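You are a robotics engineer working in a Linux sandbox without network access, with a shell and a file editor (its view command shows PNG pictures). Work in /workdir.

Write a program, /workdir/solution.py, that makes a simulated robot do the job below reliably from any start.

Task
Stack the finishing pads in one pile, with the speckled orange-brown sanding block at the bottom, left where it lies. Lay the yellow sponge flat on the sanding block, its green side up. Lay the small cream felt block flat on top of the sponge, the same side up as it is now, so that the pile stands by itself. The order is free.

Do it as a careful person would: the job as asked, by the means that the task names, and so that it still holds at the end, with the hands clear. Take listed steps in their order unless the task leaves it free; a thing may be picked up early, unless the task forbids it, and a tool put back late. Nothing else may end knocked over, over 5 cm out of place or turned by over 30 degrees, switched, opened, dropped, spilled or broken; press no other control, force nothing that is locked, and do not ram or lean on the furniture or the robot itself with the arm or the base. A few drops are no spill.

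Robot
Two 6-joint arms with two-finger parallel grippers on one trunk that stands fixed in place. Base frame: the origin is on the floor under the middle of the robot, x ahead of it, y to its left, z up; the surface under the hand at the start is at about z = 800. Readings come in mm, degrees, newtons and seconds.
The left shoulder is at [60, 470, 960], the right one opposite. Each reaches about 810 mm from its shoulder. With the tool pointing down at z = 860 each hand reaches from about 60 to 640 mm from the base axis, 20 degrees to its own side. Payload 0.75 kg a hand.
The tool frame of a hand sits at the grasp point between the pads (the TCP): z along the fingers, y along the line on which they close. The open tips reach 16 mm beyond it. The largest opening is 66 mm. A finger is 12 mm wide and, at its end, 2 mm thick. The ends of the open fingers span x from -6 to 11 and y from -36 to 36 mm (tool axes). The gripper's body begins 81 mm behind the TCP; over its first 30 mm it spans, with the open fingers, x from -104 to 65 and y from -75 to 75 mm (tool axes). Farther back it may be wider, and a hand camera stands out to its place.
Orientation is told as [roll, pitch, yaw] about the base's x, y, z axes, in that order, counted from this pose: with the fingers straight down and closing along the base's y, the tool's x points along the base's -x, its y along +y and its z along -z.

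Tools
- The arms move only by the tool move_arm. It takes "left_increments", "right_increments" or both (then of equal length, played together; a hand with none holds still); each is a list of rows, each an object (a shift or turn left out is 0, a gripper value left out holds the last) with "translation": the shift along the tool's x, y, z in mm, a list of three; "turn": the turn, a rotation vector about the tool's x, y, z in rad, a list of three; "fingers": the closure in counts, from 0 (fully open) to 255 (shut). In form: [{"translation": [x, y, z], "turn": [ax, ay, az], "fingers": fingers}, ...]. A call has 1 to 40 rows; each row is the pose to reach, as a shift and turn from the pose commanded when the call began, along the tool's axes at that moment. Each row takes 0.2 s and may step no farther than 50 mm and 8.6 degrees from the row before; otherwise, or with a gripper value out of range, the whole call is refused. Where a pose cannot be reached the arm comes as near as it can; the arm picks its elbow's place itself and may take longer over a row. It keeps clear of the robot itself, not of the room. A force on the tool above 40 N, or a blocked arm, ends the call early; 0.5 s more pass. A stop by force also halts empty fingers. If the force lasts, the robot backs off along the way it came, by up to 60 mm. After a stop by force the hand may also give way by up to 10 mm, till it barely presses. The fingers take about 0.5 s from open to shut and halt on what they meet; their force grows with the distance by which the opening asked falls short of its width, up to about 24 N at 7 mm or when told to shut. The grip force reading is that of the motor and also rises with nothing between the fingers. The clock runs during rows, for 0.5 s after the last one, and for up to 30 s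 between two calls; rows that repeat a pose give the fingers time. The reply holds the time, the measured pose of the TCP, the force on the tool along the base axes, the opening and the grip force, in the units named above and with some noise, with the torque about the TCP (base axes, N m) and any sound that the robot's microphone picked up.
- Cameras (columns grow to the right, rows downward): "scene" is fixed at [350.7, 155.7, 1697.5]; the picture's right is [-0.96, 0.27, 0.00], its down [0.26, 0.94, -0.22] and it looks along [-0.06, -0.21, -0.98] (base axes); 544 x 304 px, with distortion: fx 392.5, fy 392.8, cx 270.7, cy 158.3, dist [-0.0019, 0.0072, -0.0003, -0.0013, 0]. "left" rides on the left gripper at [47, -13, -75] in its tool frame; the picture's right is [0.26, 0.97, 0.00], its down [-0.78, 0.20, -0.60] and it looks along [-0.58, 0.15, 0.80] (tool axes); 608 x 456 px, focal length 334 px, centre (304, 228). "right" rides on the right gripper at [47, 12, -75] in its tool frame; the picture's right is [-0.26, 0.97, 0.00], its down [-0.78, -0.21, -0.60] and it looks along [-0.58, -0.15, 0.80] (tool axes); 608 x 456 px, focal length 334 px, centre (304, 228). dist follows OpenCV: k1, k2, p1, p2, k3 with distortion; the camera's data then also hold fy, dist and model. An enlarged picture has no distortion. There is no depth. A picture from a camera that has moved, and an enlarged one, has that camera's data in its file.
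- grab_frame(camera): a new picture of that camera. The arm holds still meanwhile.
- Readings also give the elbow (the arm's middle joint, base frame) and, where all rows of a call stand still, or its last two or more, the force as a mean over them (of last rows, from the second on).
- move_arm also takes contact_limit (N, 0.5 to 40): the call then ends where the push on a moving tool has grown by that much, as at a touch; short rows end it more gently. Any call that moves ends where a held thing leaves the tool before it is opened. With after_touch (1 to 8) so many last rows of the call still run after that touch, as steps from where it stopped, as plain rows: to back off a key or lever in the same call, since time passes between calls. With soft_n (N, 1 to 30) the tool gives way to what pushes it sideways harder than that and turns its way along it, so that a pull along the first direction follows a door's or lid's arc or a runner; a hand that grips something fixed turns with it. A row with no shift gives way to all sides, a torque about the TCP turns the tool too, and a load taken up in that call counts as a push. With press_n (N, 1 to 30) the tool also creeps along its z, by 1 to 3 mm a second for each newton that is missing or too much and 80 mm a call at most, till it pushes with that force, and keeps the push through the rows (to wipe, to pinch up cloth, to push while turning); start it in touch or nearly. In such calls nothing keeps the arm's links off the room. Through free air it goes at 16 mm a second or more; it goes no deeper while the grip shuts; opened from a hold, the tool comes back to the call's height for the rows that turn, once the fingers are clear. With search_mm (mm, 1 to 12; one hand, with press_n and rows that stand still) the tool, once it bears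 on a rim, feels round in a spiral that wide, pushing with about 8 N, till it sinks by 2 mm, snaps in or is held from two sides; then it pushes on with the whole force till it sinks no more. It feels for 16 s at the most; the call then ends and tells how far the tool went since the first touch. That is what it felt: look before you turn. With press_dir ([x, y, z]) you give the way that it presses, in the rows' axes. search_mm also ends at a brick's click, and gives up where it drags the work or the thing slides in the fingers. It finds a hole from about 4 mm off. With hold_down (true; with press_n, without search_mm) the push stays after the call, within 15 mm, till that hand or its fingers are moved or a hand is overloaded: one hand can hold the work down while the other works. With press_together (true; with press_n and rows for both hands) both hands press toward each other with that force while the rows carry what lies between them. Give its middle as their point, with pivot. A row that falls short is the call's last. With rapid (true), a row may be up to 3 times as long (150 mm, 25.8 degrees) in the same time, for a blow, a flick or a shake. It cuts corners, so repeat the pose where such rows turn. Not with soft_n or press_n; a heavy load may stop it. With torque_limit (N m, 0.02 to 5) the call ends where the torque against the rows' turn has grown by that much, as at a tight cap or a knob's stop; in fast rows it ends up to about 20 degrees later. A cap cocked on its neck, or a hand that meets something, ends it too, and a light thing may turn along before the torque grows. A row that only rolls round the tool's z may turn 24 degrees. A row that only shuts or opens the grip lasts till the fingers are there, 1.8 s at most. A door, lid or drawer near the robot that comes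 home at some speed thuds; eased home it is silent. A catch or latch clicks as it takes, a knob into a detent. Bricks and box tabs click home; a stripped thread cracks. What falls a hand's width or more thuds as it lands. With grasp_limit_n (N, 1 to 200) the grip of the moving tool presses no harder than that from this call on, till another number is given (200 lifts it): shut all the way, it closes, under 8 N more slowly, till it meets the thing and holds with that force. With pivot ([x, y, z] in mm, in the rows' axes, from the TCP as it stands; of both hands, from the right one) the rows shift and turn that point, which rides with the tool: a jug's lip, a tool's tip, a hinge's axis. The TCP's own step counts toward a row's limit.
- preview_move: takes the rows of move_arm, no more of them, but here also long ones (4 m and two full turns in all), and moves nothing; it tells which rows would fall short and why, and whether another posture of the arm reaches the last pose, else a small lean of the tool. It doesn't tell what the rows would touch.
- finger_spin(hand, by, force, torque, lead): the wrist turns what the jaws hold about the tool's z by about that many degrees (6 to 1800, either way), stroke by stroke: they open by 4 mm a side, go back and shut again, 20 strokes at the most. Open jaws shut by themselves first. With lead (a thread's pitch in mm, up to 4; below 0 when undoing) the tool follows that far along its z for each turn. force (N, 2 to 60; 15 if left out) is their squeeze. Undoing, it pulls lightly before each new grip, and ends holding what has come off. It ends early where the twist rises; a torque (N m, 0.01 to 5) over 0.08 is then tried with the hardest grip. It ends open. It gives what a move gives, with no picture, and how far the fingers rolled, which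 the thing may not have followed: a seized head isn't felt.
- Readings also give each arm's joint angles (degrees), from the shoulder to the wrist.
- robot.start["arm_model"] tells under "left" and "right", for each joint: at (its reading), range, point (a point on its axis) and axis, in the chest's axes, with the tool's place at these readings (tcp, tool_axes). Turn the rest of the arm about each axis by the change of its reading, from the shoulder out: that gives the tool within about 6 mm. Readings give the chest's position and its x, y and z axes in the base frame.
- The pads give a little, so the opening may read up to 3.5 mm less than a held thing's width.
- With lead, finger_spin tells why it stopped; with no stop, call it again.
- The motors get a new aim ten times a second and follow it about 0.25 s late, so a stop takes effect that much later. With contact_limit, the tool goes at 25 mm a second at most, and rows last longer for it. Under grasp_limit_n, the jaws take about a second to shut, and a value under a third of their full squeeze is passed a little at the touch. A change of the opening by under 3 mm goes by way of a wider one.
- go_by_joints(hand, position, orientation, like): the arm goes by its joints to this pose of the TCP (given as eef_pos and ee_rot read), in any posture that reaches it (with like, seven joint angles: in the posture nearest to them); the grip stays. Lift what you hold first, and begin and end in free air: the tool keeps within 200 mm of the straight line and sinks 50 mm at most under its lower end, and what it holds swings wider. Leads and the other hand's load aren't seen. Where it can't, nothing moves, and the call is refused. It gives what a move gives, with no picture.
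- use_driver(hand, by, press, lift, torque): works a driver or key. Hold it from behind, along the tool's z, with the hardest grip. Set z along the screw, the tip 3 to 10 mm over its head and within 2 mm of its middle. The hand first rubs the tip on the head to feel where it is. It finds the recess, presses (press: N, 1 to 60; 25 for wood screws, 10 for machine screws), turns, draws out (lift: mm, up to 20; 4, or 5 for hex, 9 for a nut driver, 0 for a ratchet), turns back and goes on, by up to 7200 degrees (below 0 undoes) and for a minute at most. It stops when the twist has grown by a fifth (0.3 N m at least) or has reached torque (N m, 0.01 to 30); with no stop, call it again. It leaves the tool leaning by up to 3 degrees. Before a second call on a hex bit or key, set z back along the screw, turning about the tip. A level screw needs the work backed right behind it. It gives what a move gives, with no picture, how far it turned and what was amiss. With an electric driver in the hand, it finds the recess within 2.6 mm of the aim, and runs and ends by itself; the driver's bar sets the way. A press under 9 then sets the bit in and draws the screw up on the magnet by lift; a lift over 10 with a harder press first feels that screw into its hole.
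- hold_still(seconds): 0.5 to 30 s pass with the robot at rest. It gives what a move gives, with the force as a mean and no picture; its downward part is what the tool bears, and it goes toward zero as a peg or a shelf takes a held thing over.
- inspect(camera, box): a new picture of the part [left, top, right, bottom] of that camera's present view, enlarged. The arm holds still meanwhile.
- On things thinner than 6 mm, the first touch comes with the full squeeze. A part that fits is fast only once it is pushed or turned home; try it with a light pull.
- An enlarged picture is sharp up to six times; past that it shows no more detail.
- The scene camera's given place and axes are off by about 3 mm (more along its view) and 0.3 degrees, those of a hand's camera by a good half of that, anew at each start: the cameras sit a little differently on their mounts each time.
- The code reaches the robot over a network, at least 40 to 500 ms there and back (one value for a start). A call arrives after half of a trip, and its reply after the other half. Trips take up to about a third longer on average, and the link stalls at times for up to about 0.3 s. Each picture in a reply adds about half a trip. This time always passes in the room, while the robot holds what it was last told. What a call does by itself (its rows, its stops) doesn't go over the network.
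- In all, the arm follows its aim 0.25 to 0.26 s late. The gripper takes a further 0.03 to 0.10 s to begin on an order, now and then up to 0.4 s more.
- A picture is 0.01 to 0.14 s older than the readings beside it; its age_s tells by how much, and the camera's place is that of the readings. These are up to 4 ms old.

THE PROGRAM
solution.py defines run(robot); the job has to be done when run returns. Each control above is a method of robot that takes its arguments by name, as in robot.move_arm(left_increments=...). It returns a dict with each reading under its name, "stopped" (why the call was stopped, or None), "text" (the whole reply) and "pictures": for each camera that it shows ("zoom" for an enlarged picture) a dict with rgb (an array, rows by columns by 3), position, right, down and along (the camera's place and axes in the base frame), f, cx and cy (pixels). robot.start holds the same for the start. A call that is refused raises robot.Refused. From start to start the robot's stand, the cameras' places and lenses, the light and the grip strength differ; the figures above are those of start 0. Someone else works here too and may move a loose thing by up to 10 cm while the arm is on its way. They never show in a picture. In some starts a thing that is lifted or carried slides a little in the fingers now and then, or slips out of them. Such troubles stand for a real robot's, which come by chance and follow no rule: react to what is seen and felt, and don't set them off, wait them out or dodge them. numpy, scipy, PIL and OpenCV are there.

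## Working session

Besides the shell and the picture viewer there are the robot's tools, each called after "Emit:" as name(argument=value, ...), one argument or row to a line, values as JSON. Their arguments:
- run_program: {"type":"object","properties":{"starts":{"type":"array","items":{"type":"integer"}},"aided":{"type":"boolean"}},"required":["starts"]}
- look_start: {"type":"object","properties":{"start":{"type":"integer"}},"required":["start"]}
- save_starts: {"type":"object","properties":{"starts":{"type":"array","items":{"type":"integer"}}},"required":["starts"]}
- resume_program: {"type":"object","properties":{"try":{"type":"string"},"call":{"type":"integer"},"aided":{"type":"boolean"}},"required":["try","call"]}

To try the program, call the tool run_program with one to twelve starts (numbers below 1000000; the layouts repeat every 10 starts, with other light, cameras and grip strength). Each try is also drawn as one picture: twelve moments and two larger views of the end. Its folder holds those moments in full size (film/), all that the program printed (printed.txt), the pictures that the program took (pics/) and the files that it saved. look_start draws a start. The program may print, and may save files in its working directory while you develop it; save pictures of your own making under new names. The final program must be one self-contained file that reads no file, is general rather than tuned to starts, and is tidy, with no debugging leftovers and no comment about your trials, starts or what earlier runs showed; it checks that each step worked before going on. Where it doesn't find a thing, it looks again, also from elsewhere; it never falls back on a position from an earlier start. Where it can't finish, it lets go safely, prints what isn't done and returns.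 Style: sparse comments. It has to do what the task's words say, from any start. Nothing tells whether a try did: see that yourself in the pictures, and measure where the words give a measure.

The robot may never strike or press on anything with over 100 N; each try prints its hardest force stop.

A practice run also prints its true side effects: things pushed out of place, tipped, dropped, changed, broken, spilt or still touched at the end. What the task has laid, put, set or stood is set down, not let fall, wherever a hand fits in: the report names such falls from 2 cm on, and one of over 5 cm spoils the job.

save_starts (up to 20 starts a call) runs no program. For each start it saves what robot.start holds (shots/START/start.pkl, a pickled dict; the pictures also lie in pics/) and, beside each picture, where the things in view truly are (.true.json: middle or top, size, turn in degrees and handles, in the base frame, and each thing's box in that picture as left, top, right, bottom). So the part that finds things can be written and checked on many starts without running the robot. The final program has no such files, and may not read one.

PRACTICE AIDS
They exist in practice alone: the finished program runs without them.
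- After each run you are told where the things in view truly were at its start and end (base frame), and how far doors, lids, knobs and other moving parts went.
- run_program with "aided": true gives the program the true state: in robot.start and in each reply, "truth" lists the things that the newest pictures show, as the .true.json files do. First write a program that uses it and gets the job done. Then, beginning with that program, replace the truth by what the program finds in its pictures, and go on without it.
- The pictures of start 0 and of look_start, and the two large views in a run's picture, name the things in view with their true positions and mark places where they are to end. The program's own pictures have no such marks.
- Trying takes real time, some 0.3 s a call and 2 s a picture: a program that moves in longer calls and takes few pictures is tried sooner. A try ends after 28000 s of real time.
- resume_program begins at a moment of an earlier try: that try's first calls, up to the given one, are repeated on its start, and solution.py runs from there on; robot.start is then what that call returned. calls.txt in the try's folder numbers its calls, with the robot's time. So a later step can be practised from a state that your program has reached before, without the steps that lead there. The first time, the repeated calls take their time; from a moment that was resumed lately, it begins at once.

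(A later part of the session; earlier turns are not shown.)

```bash
cd /workdir && sed -n 26,48p runs/020_start5864/calls.txt | tr '\n' ';'; echo; ls runs/020_start5864/pics/*.png | xargs -n1 basename | tr '\n' ' '; cmp solution.py my/sol.py && echo same
```

```text
26 60.1 s move_arm;27 64.2 s move_arm;28 64.5 s grab_frame;29 66.1 s move_arm;30 66.3 s grab_frame;31 69.0 s move_arm;32 69.2 s grab_frame;33 70.8 s move_arm;34 71.0 s grab_frame;35 73.9 s move_arm;36 74.1 s grab_frame;37 76.2 s move_arm;38 76.4 s grab_frame;39 78.7 s move_arm;40 80.2 s move_arm;41 81.9 s move_arm;42 82.1 s grab_frame;43 86.0 s move_arm;44 86.2 s grab_frame;45 88.4 s move_arm;46 88.7 s grab_frame;47 90.3 s move_arm;48 92.0 s move_arm;
000_left.png 000_right.png 000_scene.png 004_scene.png 007_left.png 009_left.png 012_left.png 016_right.png 018_right.png 022_left.png 025_left.png 027_left.png 030_left.png 032_left.png 036_right.png 039_right.png 041_right.png 043_right.png 046_right.png 048_right.png 053_right.png 056_right.png 058_right.png 066_right.png 068_scene.png 071_right.png 073_scene.png 076_right.png 078_scene.png 081_right.png 083_scene.png 086_right.png 088_scene.png 090_right.png 093_scene.png 095_right.png 098_scene.png 100_right.png 103_scene.png 105_right.png 108_scene.png 110_right.png 113_scene.png 115_right.png 118_scene.png 120_right.png 122_scene.png 124_right.png 126_scene.png 128_right.png 130_scene.png 132_right.png 134_scene.png 136_right.png same
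```

View /workdir/runs/020_start5864/film.png

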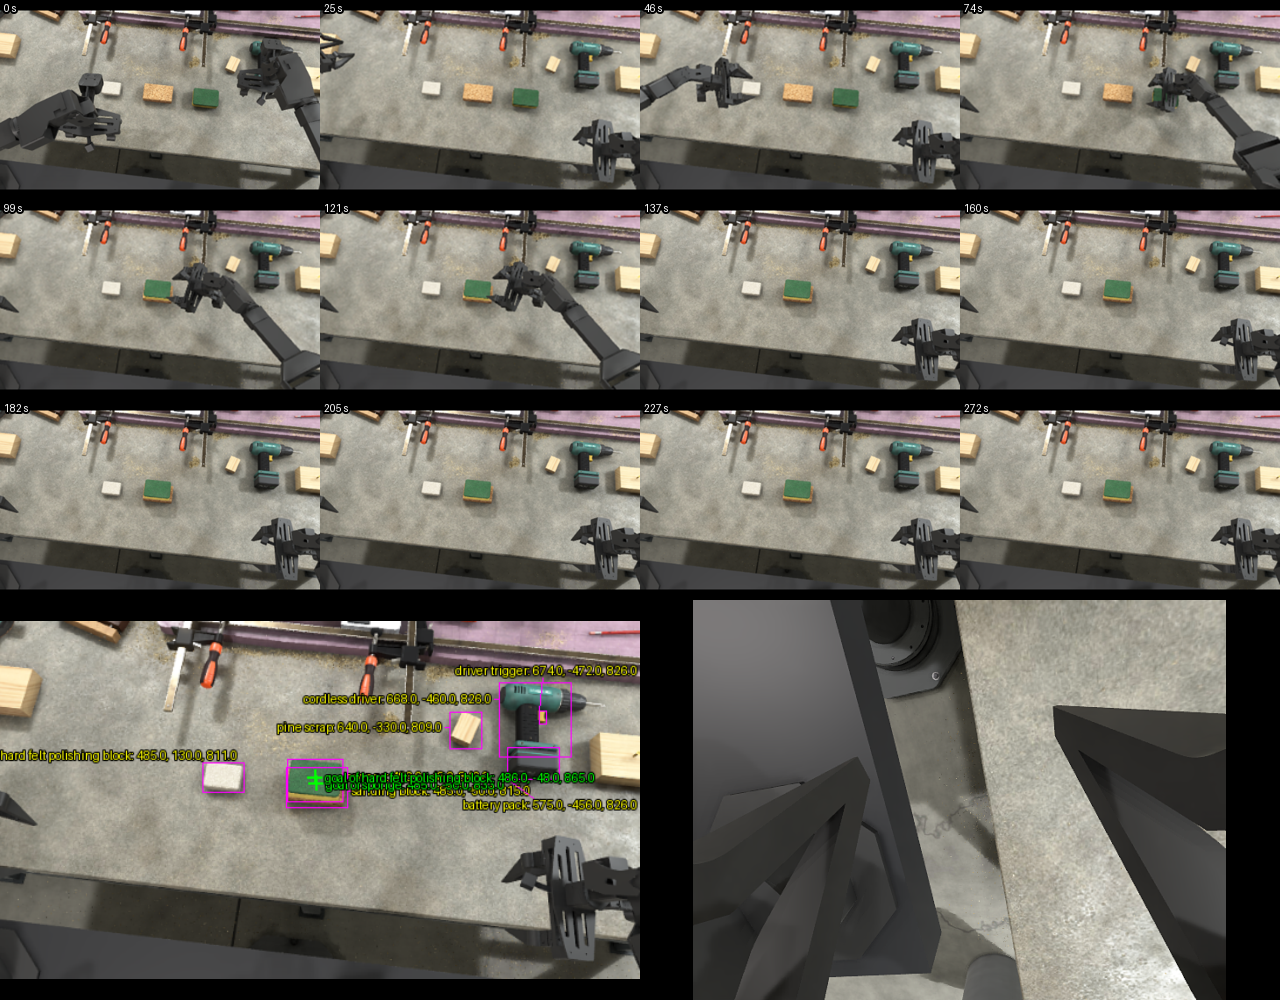

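```bash
cd /workdir && cat my/p1.py
```

```text
"""Stack the sponge on the sanding block and the felt block on the sponge.

Lengths are in mm and poses are 4x4 matrices in the base frame. A pad's frame
sits at its centre, with x along its length and z up.
"""
import itertools

import cv2
import numpy as np
from numpy.linalg import inv, norm
from scipy.spatial.transform import Rotation

TABLE = 800.0
OPENING = 66.0


# ---------------------------------------------------------------- geometry

def turn(vector):
    return cv2.Rodrigues(np.array(vector, float))[0]


def rotvec(R):
    return Rotation.from_matrix(R[:3, :3]).as_rotvec()


def orthonormal(R):
    return turn(rotvec(np.array(R)))


def pose(R=np.eye(3), p=(0, 0, 0)):
    T = np.eye(4)
    T[:3, :3], T[:3, 3] = R, p
    return T


def flat(x=0, y=0, z=0, yaw=0):
    return pose(turn([0, 0, yaw]), (x, y, z))


def apply(T, points):
    return np.asarray(points, float) @ T[:3, :3].T + T[:3, 3]


def yaw_of(T):
    return np.arctan2(T[1, 0], T[0, 0])


def tilt_of(T):
    return np.degrees(np.arccos(np.clip(T[2, 2], -1, 1)))


def levelled(T):
    return flat(*T[:3, 3], yaw_of(T))


def facing(T, other):
    """The same pad pose, taken from the end that matches the other pose."""
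    return T if T[:3, 0] @ other[:3, 0] >= 0 else T @ flat(yaw=np.pi)


def near(A, B, mm, degrees):
    D = inv(A) @ facing(B, A)
    return norm(D[:3, 3]) < mm and np.degrees(norm(rotvec(D))) < degrees


def between(A, B, mm, degrees):
    """Poses on the straight way from A to B, at most mm and degrees apart."""
    w, d = rotvec(B @ inv(A)), B[:3, 3] - A[:3, 3]
    n = int(max(norm(d) / mm, np.degrees(norm(w)) / degrees)) + 1
    return [pose(turn(w * k / n) @ A[:3, :3], A[:3, 3] + d * k / n) for k in range(1, n + 1)]


def ramp(value, zero, one):
    return np.clip((value - zero) / (one - zero), 0, 1)


def rounded_box(length, width, low, high, corner, edge):
    points = []
    for z, up in ((high - edge, 1), (low + edge, -1)):
        for b in np.radians([0, 30, 60, 90]):
            r = corner - edge + edge * np.cos(b)
            for quarter, (sx, sy) in enumerate(((1, 1), (-1, 1), (-1, -1), (1, -1))):
                for a in np.radians(90 * quarter + np.arange(0, 91, 30)):
                    points.append((sx * (length / 2 - corner) + r * np.cos(a),
                                   sy * (width / 2 - corner) + r * np.sin(a),
                                   z + up * edge * np.sin(b)))
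    return np.array(points)


class Pad:
    """A pad's size, and the upper layer whose outline shows in its colour."""

    def __init__(self, name, colour, size, layer, corner, edge):
        self.name, self.colour = name, colour
        self.length, self.width, self.height = size
        top = self.height / 2
        self.layer = rounded_box(self.length, self.width, top - layer, top, corner, edge)
        self.body = rounded_box(self.length, self.width, -top, top, corner, edge)
        grid = np.mgrid[-.4:.41:.1, -.4:.41:.1].reshape(2, -1).T
        self.face = np.c_[grid * size[:2], np.full(len(grid), top)]

    def distance(self, place, points, axes=3):
        """How far outside the pad the points lie; with axes=2, as seen from above."""
        half = np.array([self.length, self.width, self.height]) / 2
        return (abs(apply(inv(place), points)) - half)[..., :axes].max(-1)

    def overlaps(self, place, other, other_place, margin=0):
        return other.distance(other_place, apply(place, self.face * 1.25), 2).min() < margin


BLOCK = Pad('sanding block', 'cork', (110, 62, 30), 26, 3, 3)
SPONGE = Pad('sponge', 'green', (96, 66, 32), 7, 7, 2)
FELT = Pad('felt block', 'cream', (70, 50, 22), 8, 4, 4)
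PILE = (BLOCK, SPONGE, FELT)


# ------------------------------------------------------------------ vision

def sample(image, uv):
    uv = np.atleast_3d(uv.T).T.astype(np.float32)
    return cv2.remap(image, uv[..., 0], uv[..., 1], cv2.INTER_LINEAR).squeeze()


class View:
    """A picture with its camera model, colour maps and a mask of usable pixels."""

    def __init__(self, picture):
        self.rgb = picture['rgb']
        axes = np.array([picture['right'], picture['down'], picture['along']]).T
        self.pose = pose(orthonormal(axes), picture['position'])
        self.focal = np.array([picture['f'], picture.get('fy', picture['f'])])
        self.centre = np.array([picture['cx'], picture['cy']]) - .5
        self.dist = picture.get('dist')

        log = np.log(cv2.GaussianBlur(self.rgb.astype(np.float32), (0, 0), .8) + 8)
        light = log.mean(2)
        red, blue = log[..., 0] - log[..., 1], log[..., 2] - log[..., 1]
        grey = (light > np.log(90)) & (light < np.log(235)) & (abs(red) < .22) & (abs(blue) < .28)
        if grey.mean() < .02:
            grey[:] = True
        self.light, red, blue = (m - np.median(m[grey]) for m in (light, red, blue))
        warm = red - blue
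        white = np.exp(self.light - (red + blue) / 3 + np.minimum(0, np.minimum(red, blue)))
        self.contrast = {'green': ramp(-red, 0, .5), 'cork': ramp(warm, 0, .4), 'cream': white / .4}
        self.likeness = {
            'green': ramp(-red, .15, .3) * ramp(-blue, .02, .12),
            'cork': ramp(warm, .12, .22) * ramp(red, .55, .4) * ramp(blue, -.7, -.55),
            'cream': ramp(self.light, -.25, 0) * ramp(abs(warm + .07), .24, .17) * ramp(abs(red), .2, .1)}
        self.bare = (abs(self.light) < .3) & (abs(warm) < .15) & (abs(red) < .1)
        self.free = np.ones(light.shape, np.float32)

    def project(self, points):
        q = apply(inv(self.pose), points)
        xy = q[..., :2] / np.maximum(q[..., 2:], 5)
        if self.dist is not None:
            k1, k2, p1, p2, k3 = self.dist
            x, y = xy[..., 0], xy[..., 1]
            r = np.minimum(x * x + y * y, 2)
            gain = 1 + r * (k1 + r * (k2 + r * k3))
            xy = np.stack([x * gain + 2 * p1 * x * y + p2 * (r + 2 * x * x),
                           y * gain + p1 * (r + 2 * y * y) + 2 * p2 * x * y], -1)
        return xy * self.focal + self.centre

    def share(self, image, points):
        return sample(image.astype(np.float32), self.project(points)).mean()

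    def hide(self, points, margin):
        hull = cv2.convexHull(np.round(self.project(points)).astype(np.int32))
        cv2.fillConvexPoly(self.free, hull, 0)
        cv2.polylines(self.free, [hull], True, 0, 2 * margin)

    def hide_dark(self):
        dark = (self.light < -.5) & (self.contrast['green'] < .3)
        dark = cv2.morphologyEx(dark.astype(np.uint8), cv2.MORPH_OPEN, np.ones((5, 5)))
        self.free[cv2.dilate(dark, np.ones((5, 5))) > 0] = 0


def outline(view, T, shape, count=140):
    """Evenly spread points of the shape's silhouette, with outward normals in the picture."""
    uv = view.project(apply(T, shape))
    ring = cv2.convexHull(uv.astype(np.float32), returnPoints=False).ravel()
    ring = np.r_[ring, ring[0]]
    sides = np.diff(uv[ring], axis=0)
    lengths = np.hypot(*sides.T) + 1e-9
    run_up = np.r_[0, np.cumsum(lengths)]
    at = (np.arange(count) + .5) * run_up[-1] / count
    k = np.searchsorted(run_up, at) - 1
    part = ((at - run_up[k]) / lengths[k])[:, None]
    along = sides[k] / lengths[k, None]
    return shape[ring[k]] * (1 - part) + shape[ring[k + 1]] * part, along[:, ::-1] * [1, -1]


def edges(view, image, uv, normals, reach, rising=False):
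    """Offset and strength of the steepest fall along each normal, and whether the point is in sight.

    With rising, a rise counts too, unless it starts on the sponge's green.
    """
    steps = np.arange(-reach - 2, reach + 2.1, .5)
    lines = uv[:, None] + steps[:, None] * normals[:, None]
    across = normals[:, None, ::-1] * [-1, 1]
    profile = np.mean([sample(image, lines + k * across) for k in range(-2, 3)], 0)
    free = sample(view.free, lines) > .99
    free, steps = free[:, :-6] & free[:, 6:], steps[3:-3]
    fall = np.where(free, profile[:, :-6] - profile[:, 6:], 0)
    if rising:
        fall = np.maximum(fall, -fall * (sample(view.contrast['green'], lines[:, :-6]) < .25))
    i = np.arange(len(uv))
    k = np.argmax(fall[:, 1:-1] * np.exp(-.5 * (steps[1:-1] / reach) ** 2), 1) + 1
    a, b, c = fall[i, k - 1], fall[i, k], fall[i, k + 1]
    offset = steps[k] + .5 * np.clip(.5 * (a - c) / np.minimum(a - 2 * b + c, -1e-6), -1, 1)
    return offset, b * (free[i, k - 1] & free[i, k + 1]), free[:, len(steps) // 2]


class Fit:
    """A pad's pose, drawn from a guess onto its outline in a view.

    slack holds the spread of the guess: shifts in mm, then turns in degrees, in the pad's axes.
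    """

    def __init__(self, view, pad, guess, slack, reaches, rising=False, whole=False):
        prior = (np.array(slack) * np.repeat([1, np.pi / 180], 3)) ** -2.
        probes = np.repeat([.05, .001], 3)

        def moved(x):
            return guess @ pose(turn(x[3:]), x[:3])

        def misfit(x):
            return ((view.project(apply(moved(x), points)) - found) * normals).sum(1)

        x = np.zeros(6)
        for reach in reaches:
            points, normals = outline(view, moved(x), pad.body if whole else pad.layer)
            uv = view.project(apply(moved(x), points))
            offset, strength, in_sight = edges(view, view.contrast[pad.colour], uv, normals, reach, rising)
            found, trust = uv + offset[:, None] * normals, ramp(strength, .06, .26)
            for n in range(1, 5):
                r = misfit(x)
                J = np.stack([(misfit(x + e) - r) / e.sum() for e in np.diag(probes)], 1)
                w = trust / (1 + (r / max(.8, reach / 2 / n)) ** 2) / 4
                x = x - np.linalg.solve(J.T @ (J * w[:, None]) + np.diag(prior), J.T @ (w * r) + prior * x)
        self.pose = moved(x)
        self.seen = in_sight.mean()
        self.match = trust[abs(misfit(x)) < 1.8].sum() / max(in_sight.sum(), 1)
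        face = view.project(apply(self.pose, pad.face))
        free = sample(view.free, face)
        self.colour = (sample(view.likeness[pad.colour], face) * free).sum() / max(free.sum(), 1)


def candidates(view, pad, z, count=3, cell=3.5):
    """The likeliest flat poses of a pad centred at height z, by a search over the work area."""
    xs, ys = np.arange(200, 740, cell), np.arange(-500, 500, cell)
    uv = view.project(np.stack(np.meshgrid(xs, ys, z + pad.height / 2, indexing='ij'), -1)[:, :, 0])
    free, contrast, likeness = (sample(m, uv) for m in
                                (view.free, view.contrast[pad.colour], view.likeness[pad.colour]))
    layers = np.dstack([contrast * free, likeness * free, free])

    def means(region):
        sums = cv2.filter2D(layers, -1, np.float32(region / region.sum()), borderType=cv2.BORDER_CONSTANT)
        seen = np.maximum(sums[..., 2], .01)
        return sums[..., 0] / seen, sums[..., 1] / seen, seen

    half = int((np.hypot(pad.length, pad.width) / 2 + 12) / cell)
    a, b = np.mgrid[-half:half + 1, -half:half + 1] * cell
    yaws, scores = np.radians(np.arange(0, 180, 10)), []
    for yaw in yaws:
        u, v = a * np.cos(yaw) + b * np.sin(yaw), b * np.cos(yaw) - a * np.sin(yaw)
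        du, dv = abs(u) - pad.length / 2, abs(v) - pad.width / 2
        steps, weights = [], []
        for side, out in (((dv < 0) & (u > 0), du), ((dv < 0) & (u < 0), du),
                          ((du < 0) & (v > 0), dv), ((du < 0) & (v < 0), dv)):
            inner, outer = means(side & (abs(out + 7) < 5)), means(side & (abs(out - 7) < 5))
            steps.append(np.clip(inner[0] - outer[0], -1, 1))
            weights.append(ramp(np.minimum(inner[2], outer[2]), .1, .5))
        steps, weights = np.array(steps), np.array(weights)
        overall = (steps * weights).sum(0) / (weights.sum(0) + .5)
        weakest = np.where(weights > .5, steps, overall).min(0)
        _, alike, seen = means((du < -2) & (dv < -2))
        scores.append((overall + weakest) / 2 * alike ** 2 * ramp(seen, .15, .5))
    best, which, poses = np.max(scores, 0), np.argmax(scores, 0), []
    for _ in range(count):
        i, j = np.unravel_index(best.argmax(), best.shape)
        if best[i, j] < .1:
            break
        poses.append((best[i, j], flat(xs[i], ys[j], z, yaws[which[i, j]])))
        cv2.circle(best, (int(j), int(i)), int(pad.width / 2 / cell), 0, -1)
    return poses


def search(view, pad, z, slack, reaches):
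    """Fits of the pad anywhere in the view, the most convincing first."""
    rated = []
    for score, guess in candidates(view, pad, z):
        fit = Fit(view, pad, guess, slack, reaches)
        if fit.match > .55 and fit.colour > .6 and fit.seen > .25:
            rated.append((score * fit.match * fit.colour * fit.seen ** .5, fit))
    return [fit for _, fit in sorted(rated, key=lambda pair: -pair[0])]
```

```bash
cd /workdir && cat my/p3.py
```

```text
# --------------------------------------------------------------------- job

class Grasp:
    """Fingertips at (x, z) in the pad's frame, reached by coming down lead mm farther out."""

    def __init__(self, lean, x, z, lead, closure):
        self.lean, self.x, self.lead, self.closure = lean, x, lead, closure
        self.hold = tool(x, z, lean)
        self.down = tool(x + lead, z, lean)
        self.clear = tool(x + lead, z + 32, lean)

    def squared(self, held):
        """The pad's pose in the tool frame once the jaws have centred and squared it."""
        D = self.hold @ held
        return inv(self.hold) @ pose(turn(rotvec(D) * (0, 1, 0)), D[:3, 3] * (1, 0, 1))


# The sponge is as wide as the open jaws: they slide on over its rounded far corners and pinch it lightly.
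GRASPS = {SPONGE: [Grasp(lean, 50, -9, 16, 38) for lean in (28, 33)],
          FELT: [Grasp(lean, x, -5, 0, 255) for lean, x in ((25, 8), (30, 4), (35, 0), (35, -8))]}
GRIPPER = np.array([(x, y, 15) for x in (-1, 8) for y in (-36, 36)] +
                   [(x, y, -20) for x in (-14, 16) for y in (-50, -37, 37, 50)] +
                   [(x, y, -81) for x in (-104, -70, -35) for y in range(-75, 76, 30)])
ENDS = (np.eye(4), flat(yaw=np.pi))
SKEWS = [flat(yaw=np.radians(degrees)) for degrees in (0, -8, 8, -16, 16, -32, 32, -48, 48)]
CLOSE = (30, 24, 18, 14, 10, 7, 4, 3, 3)
LOOSE = (15, 15, 10, 6, 6, 8)
SUPPORT = {SPONGE: BLOCK, FELT: SPONGE}
# The gripped felt would shove the soft sponge aside, so it is let go just above it.
GAP = {SPONGE: 0, FELT: 8}


def on_top(pad, support, place):
    return place @ flat(z=(support.height + pad.height) / 2)


def beneath(pad, upper, place):
    return place @ flat(z=-(upper.height + pad.height) / 2)


def find_near(view, pad, guess, share=.35):
    """The pad's pose in a hand's view: at the guess, leaning there, or elsewhere; None if it is not seen."""
    fits = [Fit(view, pad, guess, LOOSE, CLOSE)]
    if fits[0].match < .85:
        for tilt in np.radians([(0, 20, 0), (0, -20, 0), (25, 0, 0), (-25, 0, 0)]):
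            fits.append(Fit(view, pad, guess @ pose(turn(tilt), (0, 0, 8)), LOOSE, CLOSE))
        fits += search(view, pad, guess[2, 3], LOOSE, CLOSE[2:])
    fits = [fit for fit in fits if fit.match > .6 and fit.match + fit.colour > 1.35 and fit.seen > share
            and -20 < fit.pose[2, 3] - TABLE - pad.height / 2 < 85]
    if fits:
        return facing(max(fits, key=lambda fit: fit.match - tilt_of(fit.pose) / 200).pose, guess)


class Hold:
    """One hand's dealings with a pad, from the approach to the release."""

    def __init__(self, arm, pad, grasp):
        self.arm, self.pad, self.grasp = arm, pad, grasp
        self.held = inv(grasp.hold)  # the pad's pose in the tool frame

    @property
    def pose(self):
        return self.arm.now @ self.held

    def move(self, *places, step):
        self.arm.go(*(T @ inv(self.held) for T in places), step=step)

    def approach(self, place):
        """Lower the open fingers beside the pad, looking as they go; gives its pose."""
        for stage in (self.grasp.clear, self.grasp.down):
            self.arm.go(place @ stage, step=8)
            fit = Fit(self.arm.look(), self.pad, place, (4, 4, 2, 1, 1, 2), CLOSE[1:], rising=self.pad is FELT)
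            if fit.match < .5 or not near(place, fit.pose, 10, 8):
                raise Stopped(f'the {self.pad.name} is not under the fingers')
            place = fit.pose
        return place

    def pick_up(self, place):
        self.move(place, step=3)
        self.held = grasped = self.grasp.squared(inv(self.arm.now) @ place)
        self.arm.grip(self.grasp.closure)
        self.move(flat(z=22) @ self.pose, step=8)
        self.check()
        if not near(grasped, self.held, 12, 10):
            raise Stopped(f'the {self.pad.name} slips in the fingers')

    def track(self, view):
        """Follow the pad as it slides in the fingers; false if they have lost it."""
        if self.pad is FELT:
            fit = Fit(view, FELT, self.pose, (6, 1, 3, 1, 4, 1), CLOSE, rising=True)
            holding = abs(self.arm.width - FELT.width) < 7
        else:
            fit = Fit(view, self.pad, self.pose, (6, 2, 3, 1.5, 5, 2), CLOSE)
            holding = fit.match > .6 and fit.colour > .6 and near(self.pose, fit.pose, 25, 30)
        if holding and fit.match > .6:
            self.held = inv(self.arm.now) @ fit.pose
        return holding

    def check(self):
        view = self.arm.look()
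        if not self.track(view):
            raise Stopped(f'the {self.pad.name} is not in the fingers')
        return view

    def carry(self, goal, z):
        """Bring the pad over the goal, level and with its centre at height z."""
        self.move(*(flat(*T[:2, 3], z, yaw_of(T)) for T in (self.pose, goal)), step=15)

    def aim(self, target, below):
        """Hover beside the target, where the support shows; gives the target as corrected by that sight."""
        aside = flat(5, 20 * self.arm.side) if self.pad is FELT else flat(-25, 0)
        self.carry(target @ aside, target[2, 3] + 12)
        view = self.check()
        view.hide(apply(self.pose, self.pad.body), 4)
        fit = Fit(view, SUPPORT[self.pad], below, (5, 5, 1.5, .5, .5, 2), CLOSE[2:])
        if fit.match < .55 or not near(below, fit.pose, 15, 8):
            raise Stopped(f'the {SUPPORT[self.pad].name} has been moved')
        return levelled(fit.pose) @ inv(below) @ target

    def lower(self, target):
        self.move(flat(z=8) @ target, step=6)
        self.check()
        self.move(target, step=3)

    def put_back(self, place):
        if self.track(self.arm.look()):
            self.carry(place, max(self.pose[2, 3], place[2, 3] + 12))
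            self.move(flat(z=4) @ place, step=6)

    def release(self):
        self.arm.grip(0)
        ahead = levelled(self.arm.now @ inv(self.grasp.hold))[:2, 0]
        self.arm.go(flat(*self.grasp.lead * ahead, 1) @ self.arm.now, step=4)
        self.arm.go(flat(z=36) @ self.arm.now, step=8)


class Job:
    def __init__(self, robot):
        self.robot = robot
        self.arms = [Arm(robot, 'left'), Arm(robot, 'right')]
        self.places = {}
        self.decoys = {pad: [] for pad in PILE}
        self.checked = False
        self.scene = None

    def park_all_but(self, busy):
        for arm in self.arms:
            if arm is not busy:
                arm.park()

    # ---- where things are

    def rests_on(self, pad, support, margin):
        if pad not in self.places or support not in self.places:
            return False
        return norm((self.places[pad] - self.places[support])[:2, 3]) < margin

    def overlaps(self, pad, other):
        return other in self.places and pad.overlaps(self.places[pad], other, self.places[other])

    def rule_out(self, pad):
        self.decoys[pad].append(self.places.pop(pad))
        self.checked = False

    def adopt(self, pad, poses):
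        """Believe the first of these poses that has not been ruled out."""
        for T in poses:
            if all(norm((T - decoy)[:2, 3]) > 25 for decoy in self.decoys[pad]):
                self.places[pad], self.checked = levelled(T), False
                return True
        return False

    def settle_heights(self, eye):
        """Put each pad at the height of what it lies on, along its line of sight."""
        for k, pad in enumerate(PILE):
            centre, z = self.places[pad][:3, 3], TABLE
            for lower in PILE[:k]:
                if lower.distance(self.places[lower], centre, 2) < 0:
                    z = max(z, self.places[lower][2, 3] + lower.height / 2)
            ray = centre - eye
            self.places[pad] = flat(*ray * (z + pad.height / 2 - centre[2]) / ray[2]) @ self.places[pad]

    def locate(self, pad, above):
        """Take a pad's place from the scene, unless its known place is covered or still holds."""
        view, old = self.scene, self.places.get(pad)
        z = TABLE + pad.height / 2 if old is None else old[2, 3]
        fits = search(view, pad, z, (6, 6, .3, .3, .3, 6), (4, 3, 2, 2))
        if fits and min(fits[0].match, fits[0].colour, fits[0].seen) > .93:
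            self.decoys[pad].clear()
        found = [fit.pose for fit in fits
                 if fit.seen > .7 or any(pad.overlaps(fit.pose, upper, self.places[upper], 15) for upper in above)]
        if old is None or (view.share(view.free, apply(old, pad.face)) > .7
                           and not any(near(old, T, 12, 10) for T in found)):
            self.places.pop(pad, None)
            self.adopt(pad, found)

    def hiding_places(self, pad):
        """Under the next pad of the pile, if this one's colour shows round it."""
        return [beneath(pad, upper, T) for upper, T in self.places.items() if SUPPORT.get(upper) is pad
                and self.scene.share(self.scene.likeness[pad.colour], apply(T, pad.face * 1.5)) > .03]

    def survey(self):
        self.park_all_but(None)
        self.scene = View(self.robot.grab_frame(camera='scene')['pictures']['scene'])
        self.scene.hide_dark()
        above = []
        for pad in PILE[::-1]:
            self.locate(pad, above)
            if pad in self.places:
                self.scene.hide(apply(self.places[pad], pad.body), 1)
                above.append(pad)
        for pad in PILE[::-1]:
            if pad not in self.places and not self.adopt(pad, self.hiding_places(pad)):
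                self.sweep(pad)
        self.settle_heights(self.scene.pose[:3, 3])

    def sweep(self, pad):
        """Search the table with the hands' cameras."""
        for x, y in ((450, 250), (480, 60), (560, 330), (450, -250), (480, -60), (560, -330)):
            arm = self.arms[y < 0]
            self.park_all_but(arm)
            view = arm.slant(np.array([x, y, TABLE + 70]))
            for _, guess in candidates(view, pad, TABLE + pad.height / 2, count=2):
                seen = find_near(arm.slant(guess[:3, 3] + (0, 0, 30)), pad, guess, .8)
                if seen is not None:
                    self.places[pad], self.checked = flat(*seen[:2, 3], guess[2, 3], yaw_of(seen)), False
                    return
        raise Stopped(f'the {pad.name} is not in sight')

    def examine(self, arm, pad, place, lean):
        """Look down on a pad from two heights; gives its pose as this arm measures it."""
        for heights in ((100, 135), (55, 75)):
            for height in heights:
                arm.travel(arm.within_reach(levelled(place) @ tool(15, height, lean), 580))
                seen = find_near(arm.look(), pad, place)
                if seen is not None:
                    break
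            else:
                self.rule_out(pad)
                raise Stopped(f'the {pad.name} is not where it was')
            if tilt_of(seen) > 12:
                place = seen
                continue
            same = near(levelled(place), levelled(seen), 32, 13)
            place = arm.level(seen, yaw_of(place if same else seen))
            if not same:
                self.places[pad], self.checked = flat(z=self.places[pad][2, 3] - place[2, 3]) @ place, False
                raise Stopped(f'the {pad.name} has been moved')
        return place

    def check_pile(self, first):
        """Measure how the pads lie on one another, from one side or else from the other."""
        pile = PILE[::-1] if self.rests_on(FELT, SPONGE, 40) else PILE[1::-1]
        for arm in sorted(self.arms, key=lambda arm: arm is not first):
            self.park_all_but(arm)
            view = arm.slant(self.places[SPONGE][:3, 3])
            seen, error, slack = {}, np.eye(4), (12, 12, 6, 3, 3, 8)
            for pad in pile:
                guesses = [error @ self.places[pad]] + [beneath(pad, *upper) for upper in list(seen.items())[-1:]]
                fit = max((Fit(view, pad, guess, slack, CLOSE, whole=pad is FELT) for guess in guesses),
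                          key=lambda fit: fit.match * fit.seen)
                if fit.match < .55 or fit.seen < .15 or tilt_of(fit.pose) > 12:
                    break
                seen[pad] = facing(fit.pose, guesses[0])
                error = seen[pad] @ inv(self.places[pad])
                slack = (10, 10, 1.5, 2, 2, 6) if pad is FELT else (10, 10, .5, .5, .5, 6)
                view.hide(apply(fit.pose, pad.body), 3)
            else:
                for pad in pile:
                    D = inv(seen[BLOCK]) @ seen[pad]
                    height = self.places[pad][2, 3] - self.places[BLOCK][2, 3]
                    self.places[pad] = self.places[BLOCK] @ flat(*D[:2, 3], height, yaw_of(D))
                self.checked = True
                return
        self.rule_out(pad)
        raise Stopped(f'the {pad.name} does not lie in the pile')

    # ---- planning

    def crowding(self, pad, poses):
        """How far the gripper comes within 5 mm of the table or the other pads."""
        points = np.vstack([apply(T, GRIPPER) for T in poses])
        gaps = [other.distance(place, points) for other, place in self.places.items() if other is not pad]
        return max(0, 5 - np.min(gaps + [points[:, 2] - TABLE]))

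    def ways(self, pad, start, goal, arms, skews=SKEWS):
        """Costed ways to take the pad from start to goal with one hand."""
        for arm, a, b, grasp, skew in itertools.product(arms, ENDS, ENDS, GRASPS[pad], skews):
            source, target = start @ a, goal @ b @ skew
            poses = [source @ grasp.down, target @ grasp.down]
            stretch = max(norm(arm.wrist(flat(z=20) @ T)) for T in poses)
            if stretch > 590:
                continue
            turnouts = np.degrees([arm.turnout(T) for T in poses])
            crowding = self.crowding(pad, poses + [source @ grasp.hold])
            if np.ptp(turnouts) < 150 and abs(turnouts - 180).max() < 172 and crowding < 12:
                cost = max(0, stretch - 572) + abs(np.degrees(yaw_of(skew))) + 10 * crowding
                yield cost + .3 * (grasp.lean - grasp.x) + .03 * np.ptp(turnouts), arm, grasp, source, target

    def free_spots(self, pad):
        """Places on the bare table, to either side of the sanding block."""
        x, y, _ = self.places[BLOCK][:3, 3]
        for dx, dy, yaw in itertools.product((0, -40), (-180, 180, -250, 250), np.radians(range(0, 180, 30))):
            spot = flat(x + dx, y + dy, TABLE + pad.height / 2, yaw)
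            ground = apply(spot, pad.face * (1.6, 1.9, -1))
            ground = ground[pad.distance(self.places[pad], ground, 2) > 10]
            if len(ground) > 30 and self.scene.share(self.scene.bare, ground) > .9:
                yield spot

    def plan(self, pad, to_pile, start, arms):
        """The best way onto the pile, if that is wanted and can be had; else the best way to a free spot."""
        goal = on_top(pad, SUPPORT[pad], self.places[SUPPORT[pad]])
        ways = list(self.ways(pad, start, goal, arms)) if to_pile else []
        direct = bool(ways)
        for spot in () if direct else self.free_spots(pad):
            first = min(self.ways(pad, start, spot, arms, SKEWS[:1]), key=lambda way: way[0], default=None)
            if first:
                onward = min((way[0] for way in self.ways(pad, spot, goal, self.arms, SKEWS[:5])), default=300)
                ways.append((first[0] + onward, *first[1:]))
        if not ways:
            raise Stopped(f'the {pad.name} is out of reach')
        return *min(ways, key=lambda way: way[0])[1:], direct

    # ---- the steps

    def transfer(self, pad, to_pile):
        arm, grasp, source, target, to_pile = self.plan(pad, to_pile, self.places[pad], self.arms)
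        self.park_all_but(arm)
        support = SUPPORT[pad]
        mapped = facing(self.places[support], target)
        if to_pile:
            below = self.examine(arm, support, mapped, grasp.lean)
            if tilt_of(below) > 1:
                self.rule_out(support)
                raise Stopped(f'the {support.name} does not lie flat')
        twist_at_pile = arm.twist
        place = self.examine(arm, pad, source, grasp.lean)
        if tilt_of(place) > 1:
            arm, grasp, source, target, to_pile = self.plan(pad, False, place, [arm])
            place = self.examine(arm, pad, source, grasp.lean)

        hold = Hold(arm, pad, grasp)
        place = hold.approach(place)
        try:
            hold.pick_up(place)
            if to_pile:
                arm.twist = twist_at_pile
                hold.lower(hold.aim(flat(z=GAP[pad]) @ below @ inv(mapped) @ target, below))
            else:
                highest = max(T[2, 3] + other.height / 2 for other, T in self.places.items() if other is not pad)
                hold.carry(target, highest + pad.height / 2 + 16)
                hold.lower(flat(z=4) @ target)
            self.places[pad], self.checked = target, False
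        except Stopped:
            hold.put_back(place)
            raise
        finally:
            hold.release()
        if to_pile:
            self.check_pile(arm)

    def next_move(self):
        """The pad to move and whether it goes onto the pile; one that is in the way goes onto the table first."""
        if not self.rests_on(SPONGE, BLOCK, 15):
            if self.overlaps(FELT, SPONGE) or self.overlaps(FELT, BLOCK):
                return FELT, False
            return SPONGE, not self.overlaps(SPONGE, BLOCK)
        if not self.rests_on(FELT, SPONGE, 17):
            return FELT, not self.overlaps(FELT, SPONGE)

    def stack(self):
        troubles = []
        for _ in range(16):
            try:
                self.survey()
                if not self.checked and self.rests_on(SPONGE, BLOCK, 28):
                    self.check_pile(self.arms[int(self.places[SPONGE][1, 3] < 0)])
                elif self.next_move():
                    self.transfer(*self.next_move())
                else:
                    return
            except Stopped as why:
                troubles.append(str(why))
                if troubles.count(str(why)) > 4:
                    break
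                print(f'Trying again: {why}.')
        self.park_all_but(None)


def run(robot):
    job = Job(robot)
    try:
        job.stack()
    except Stopped as why:
        print(f'Stopped: {why}.')
    undone = [pad for pad in SUPPORT if not (job.checked and job.rests_on(pad, SUPPORT[pad], 17))]
    for pad in undone:
        print(f'Not done: the {pad.name} is not known to lie on the {SUPPORT[pad].name}.')
    if not undone:
        print('The pile stands.')
```

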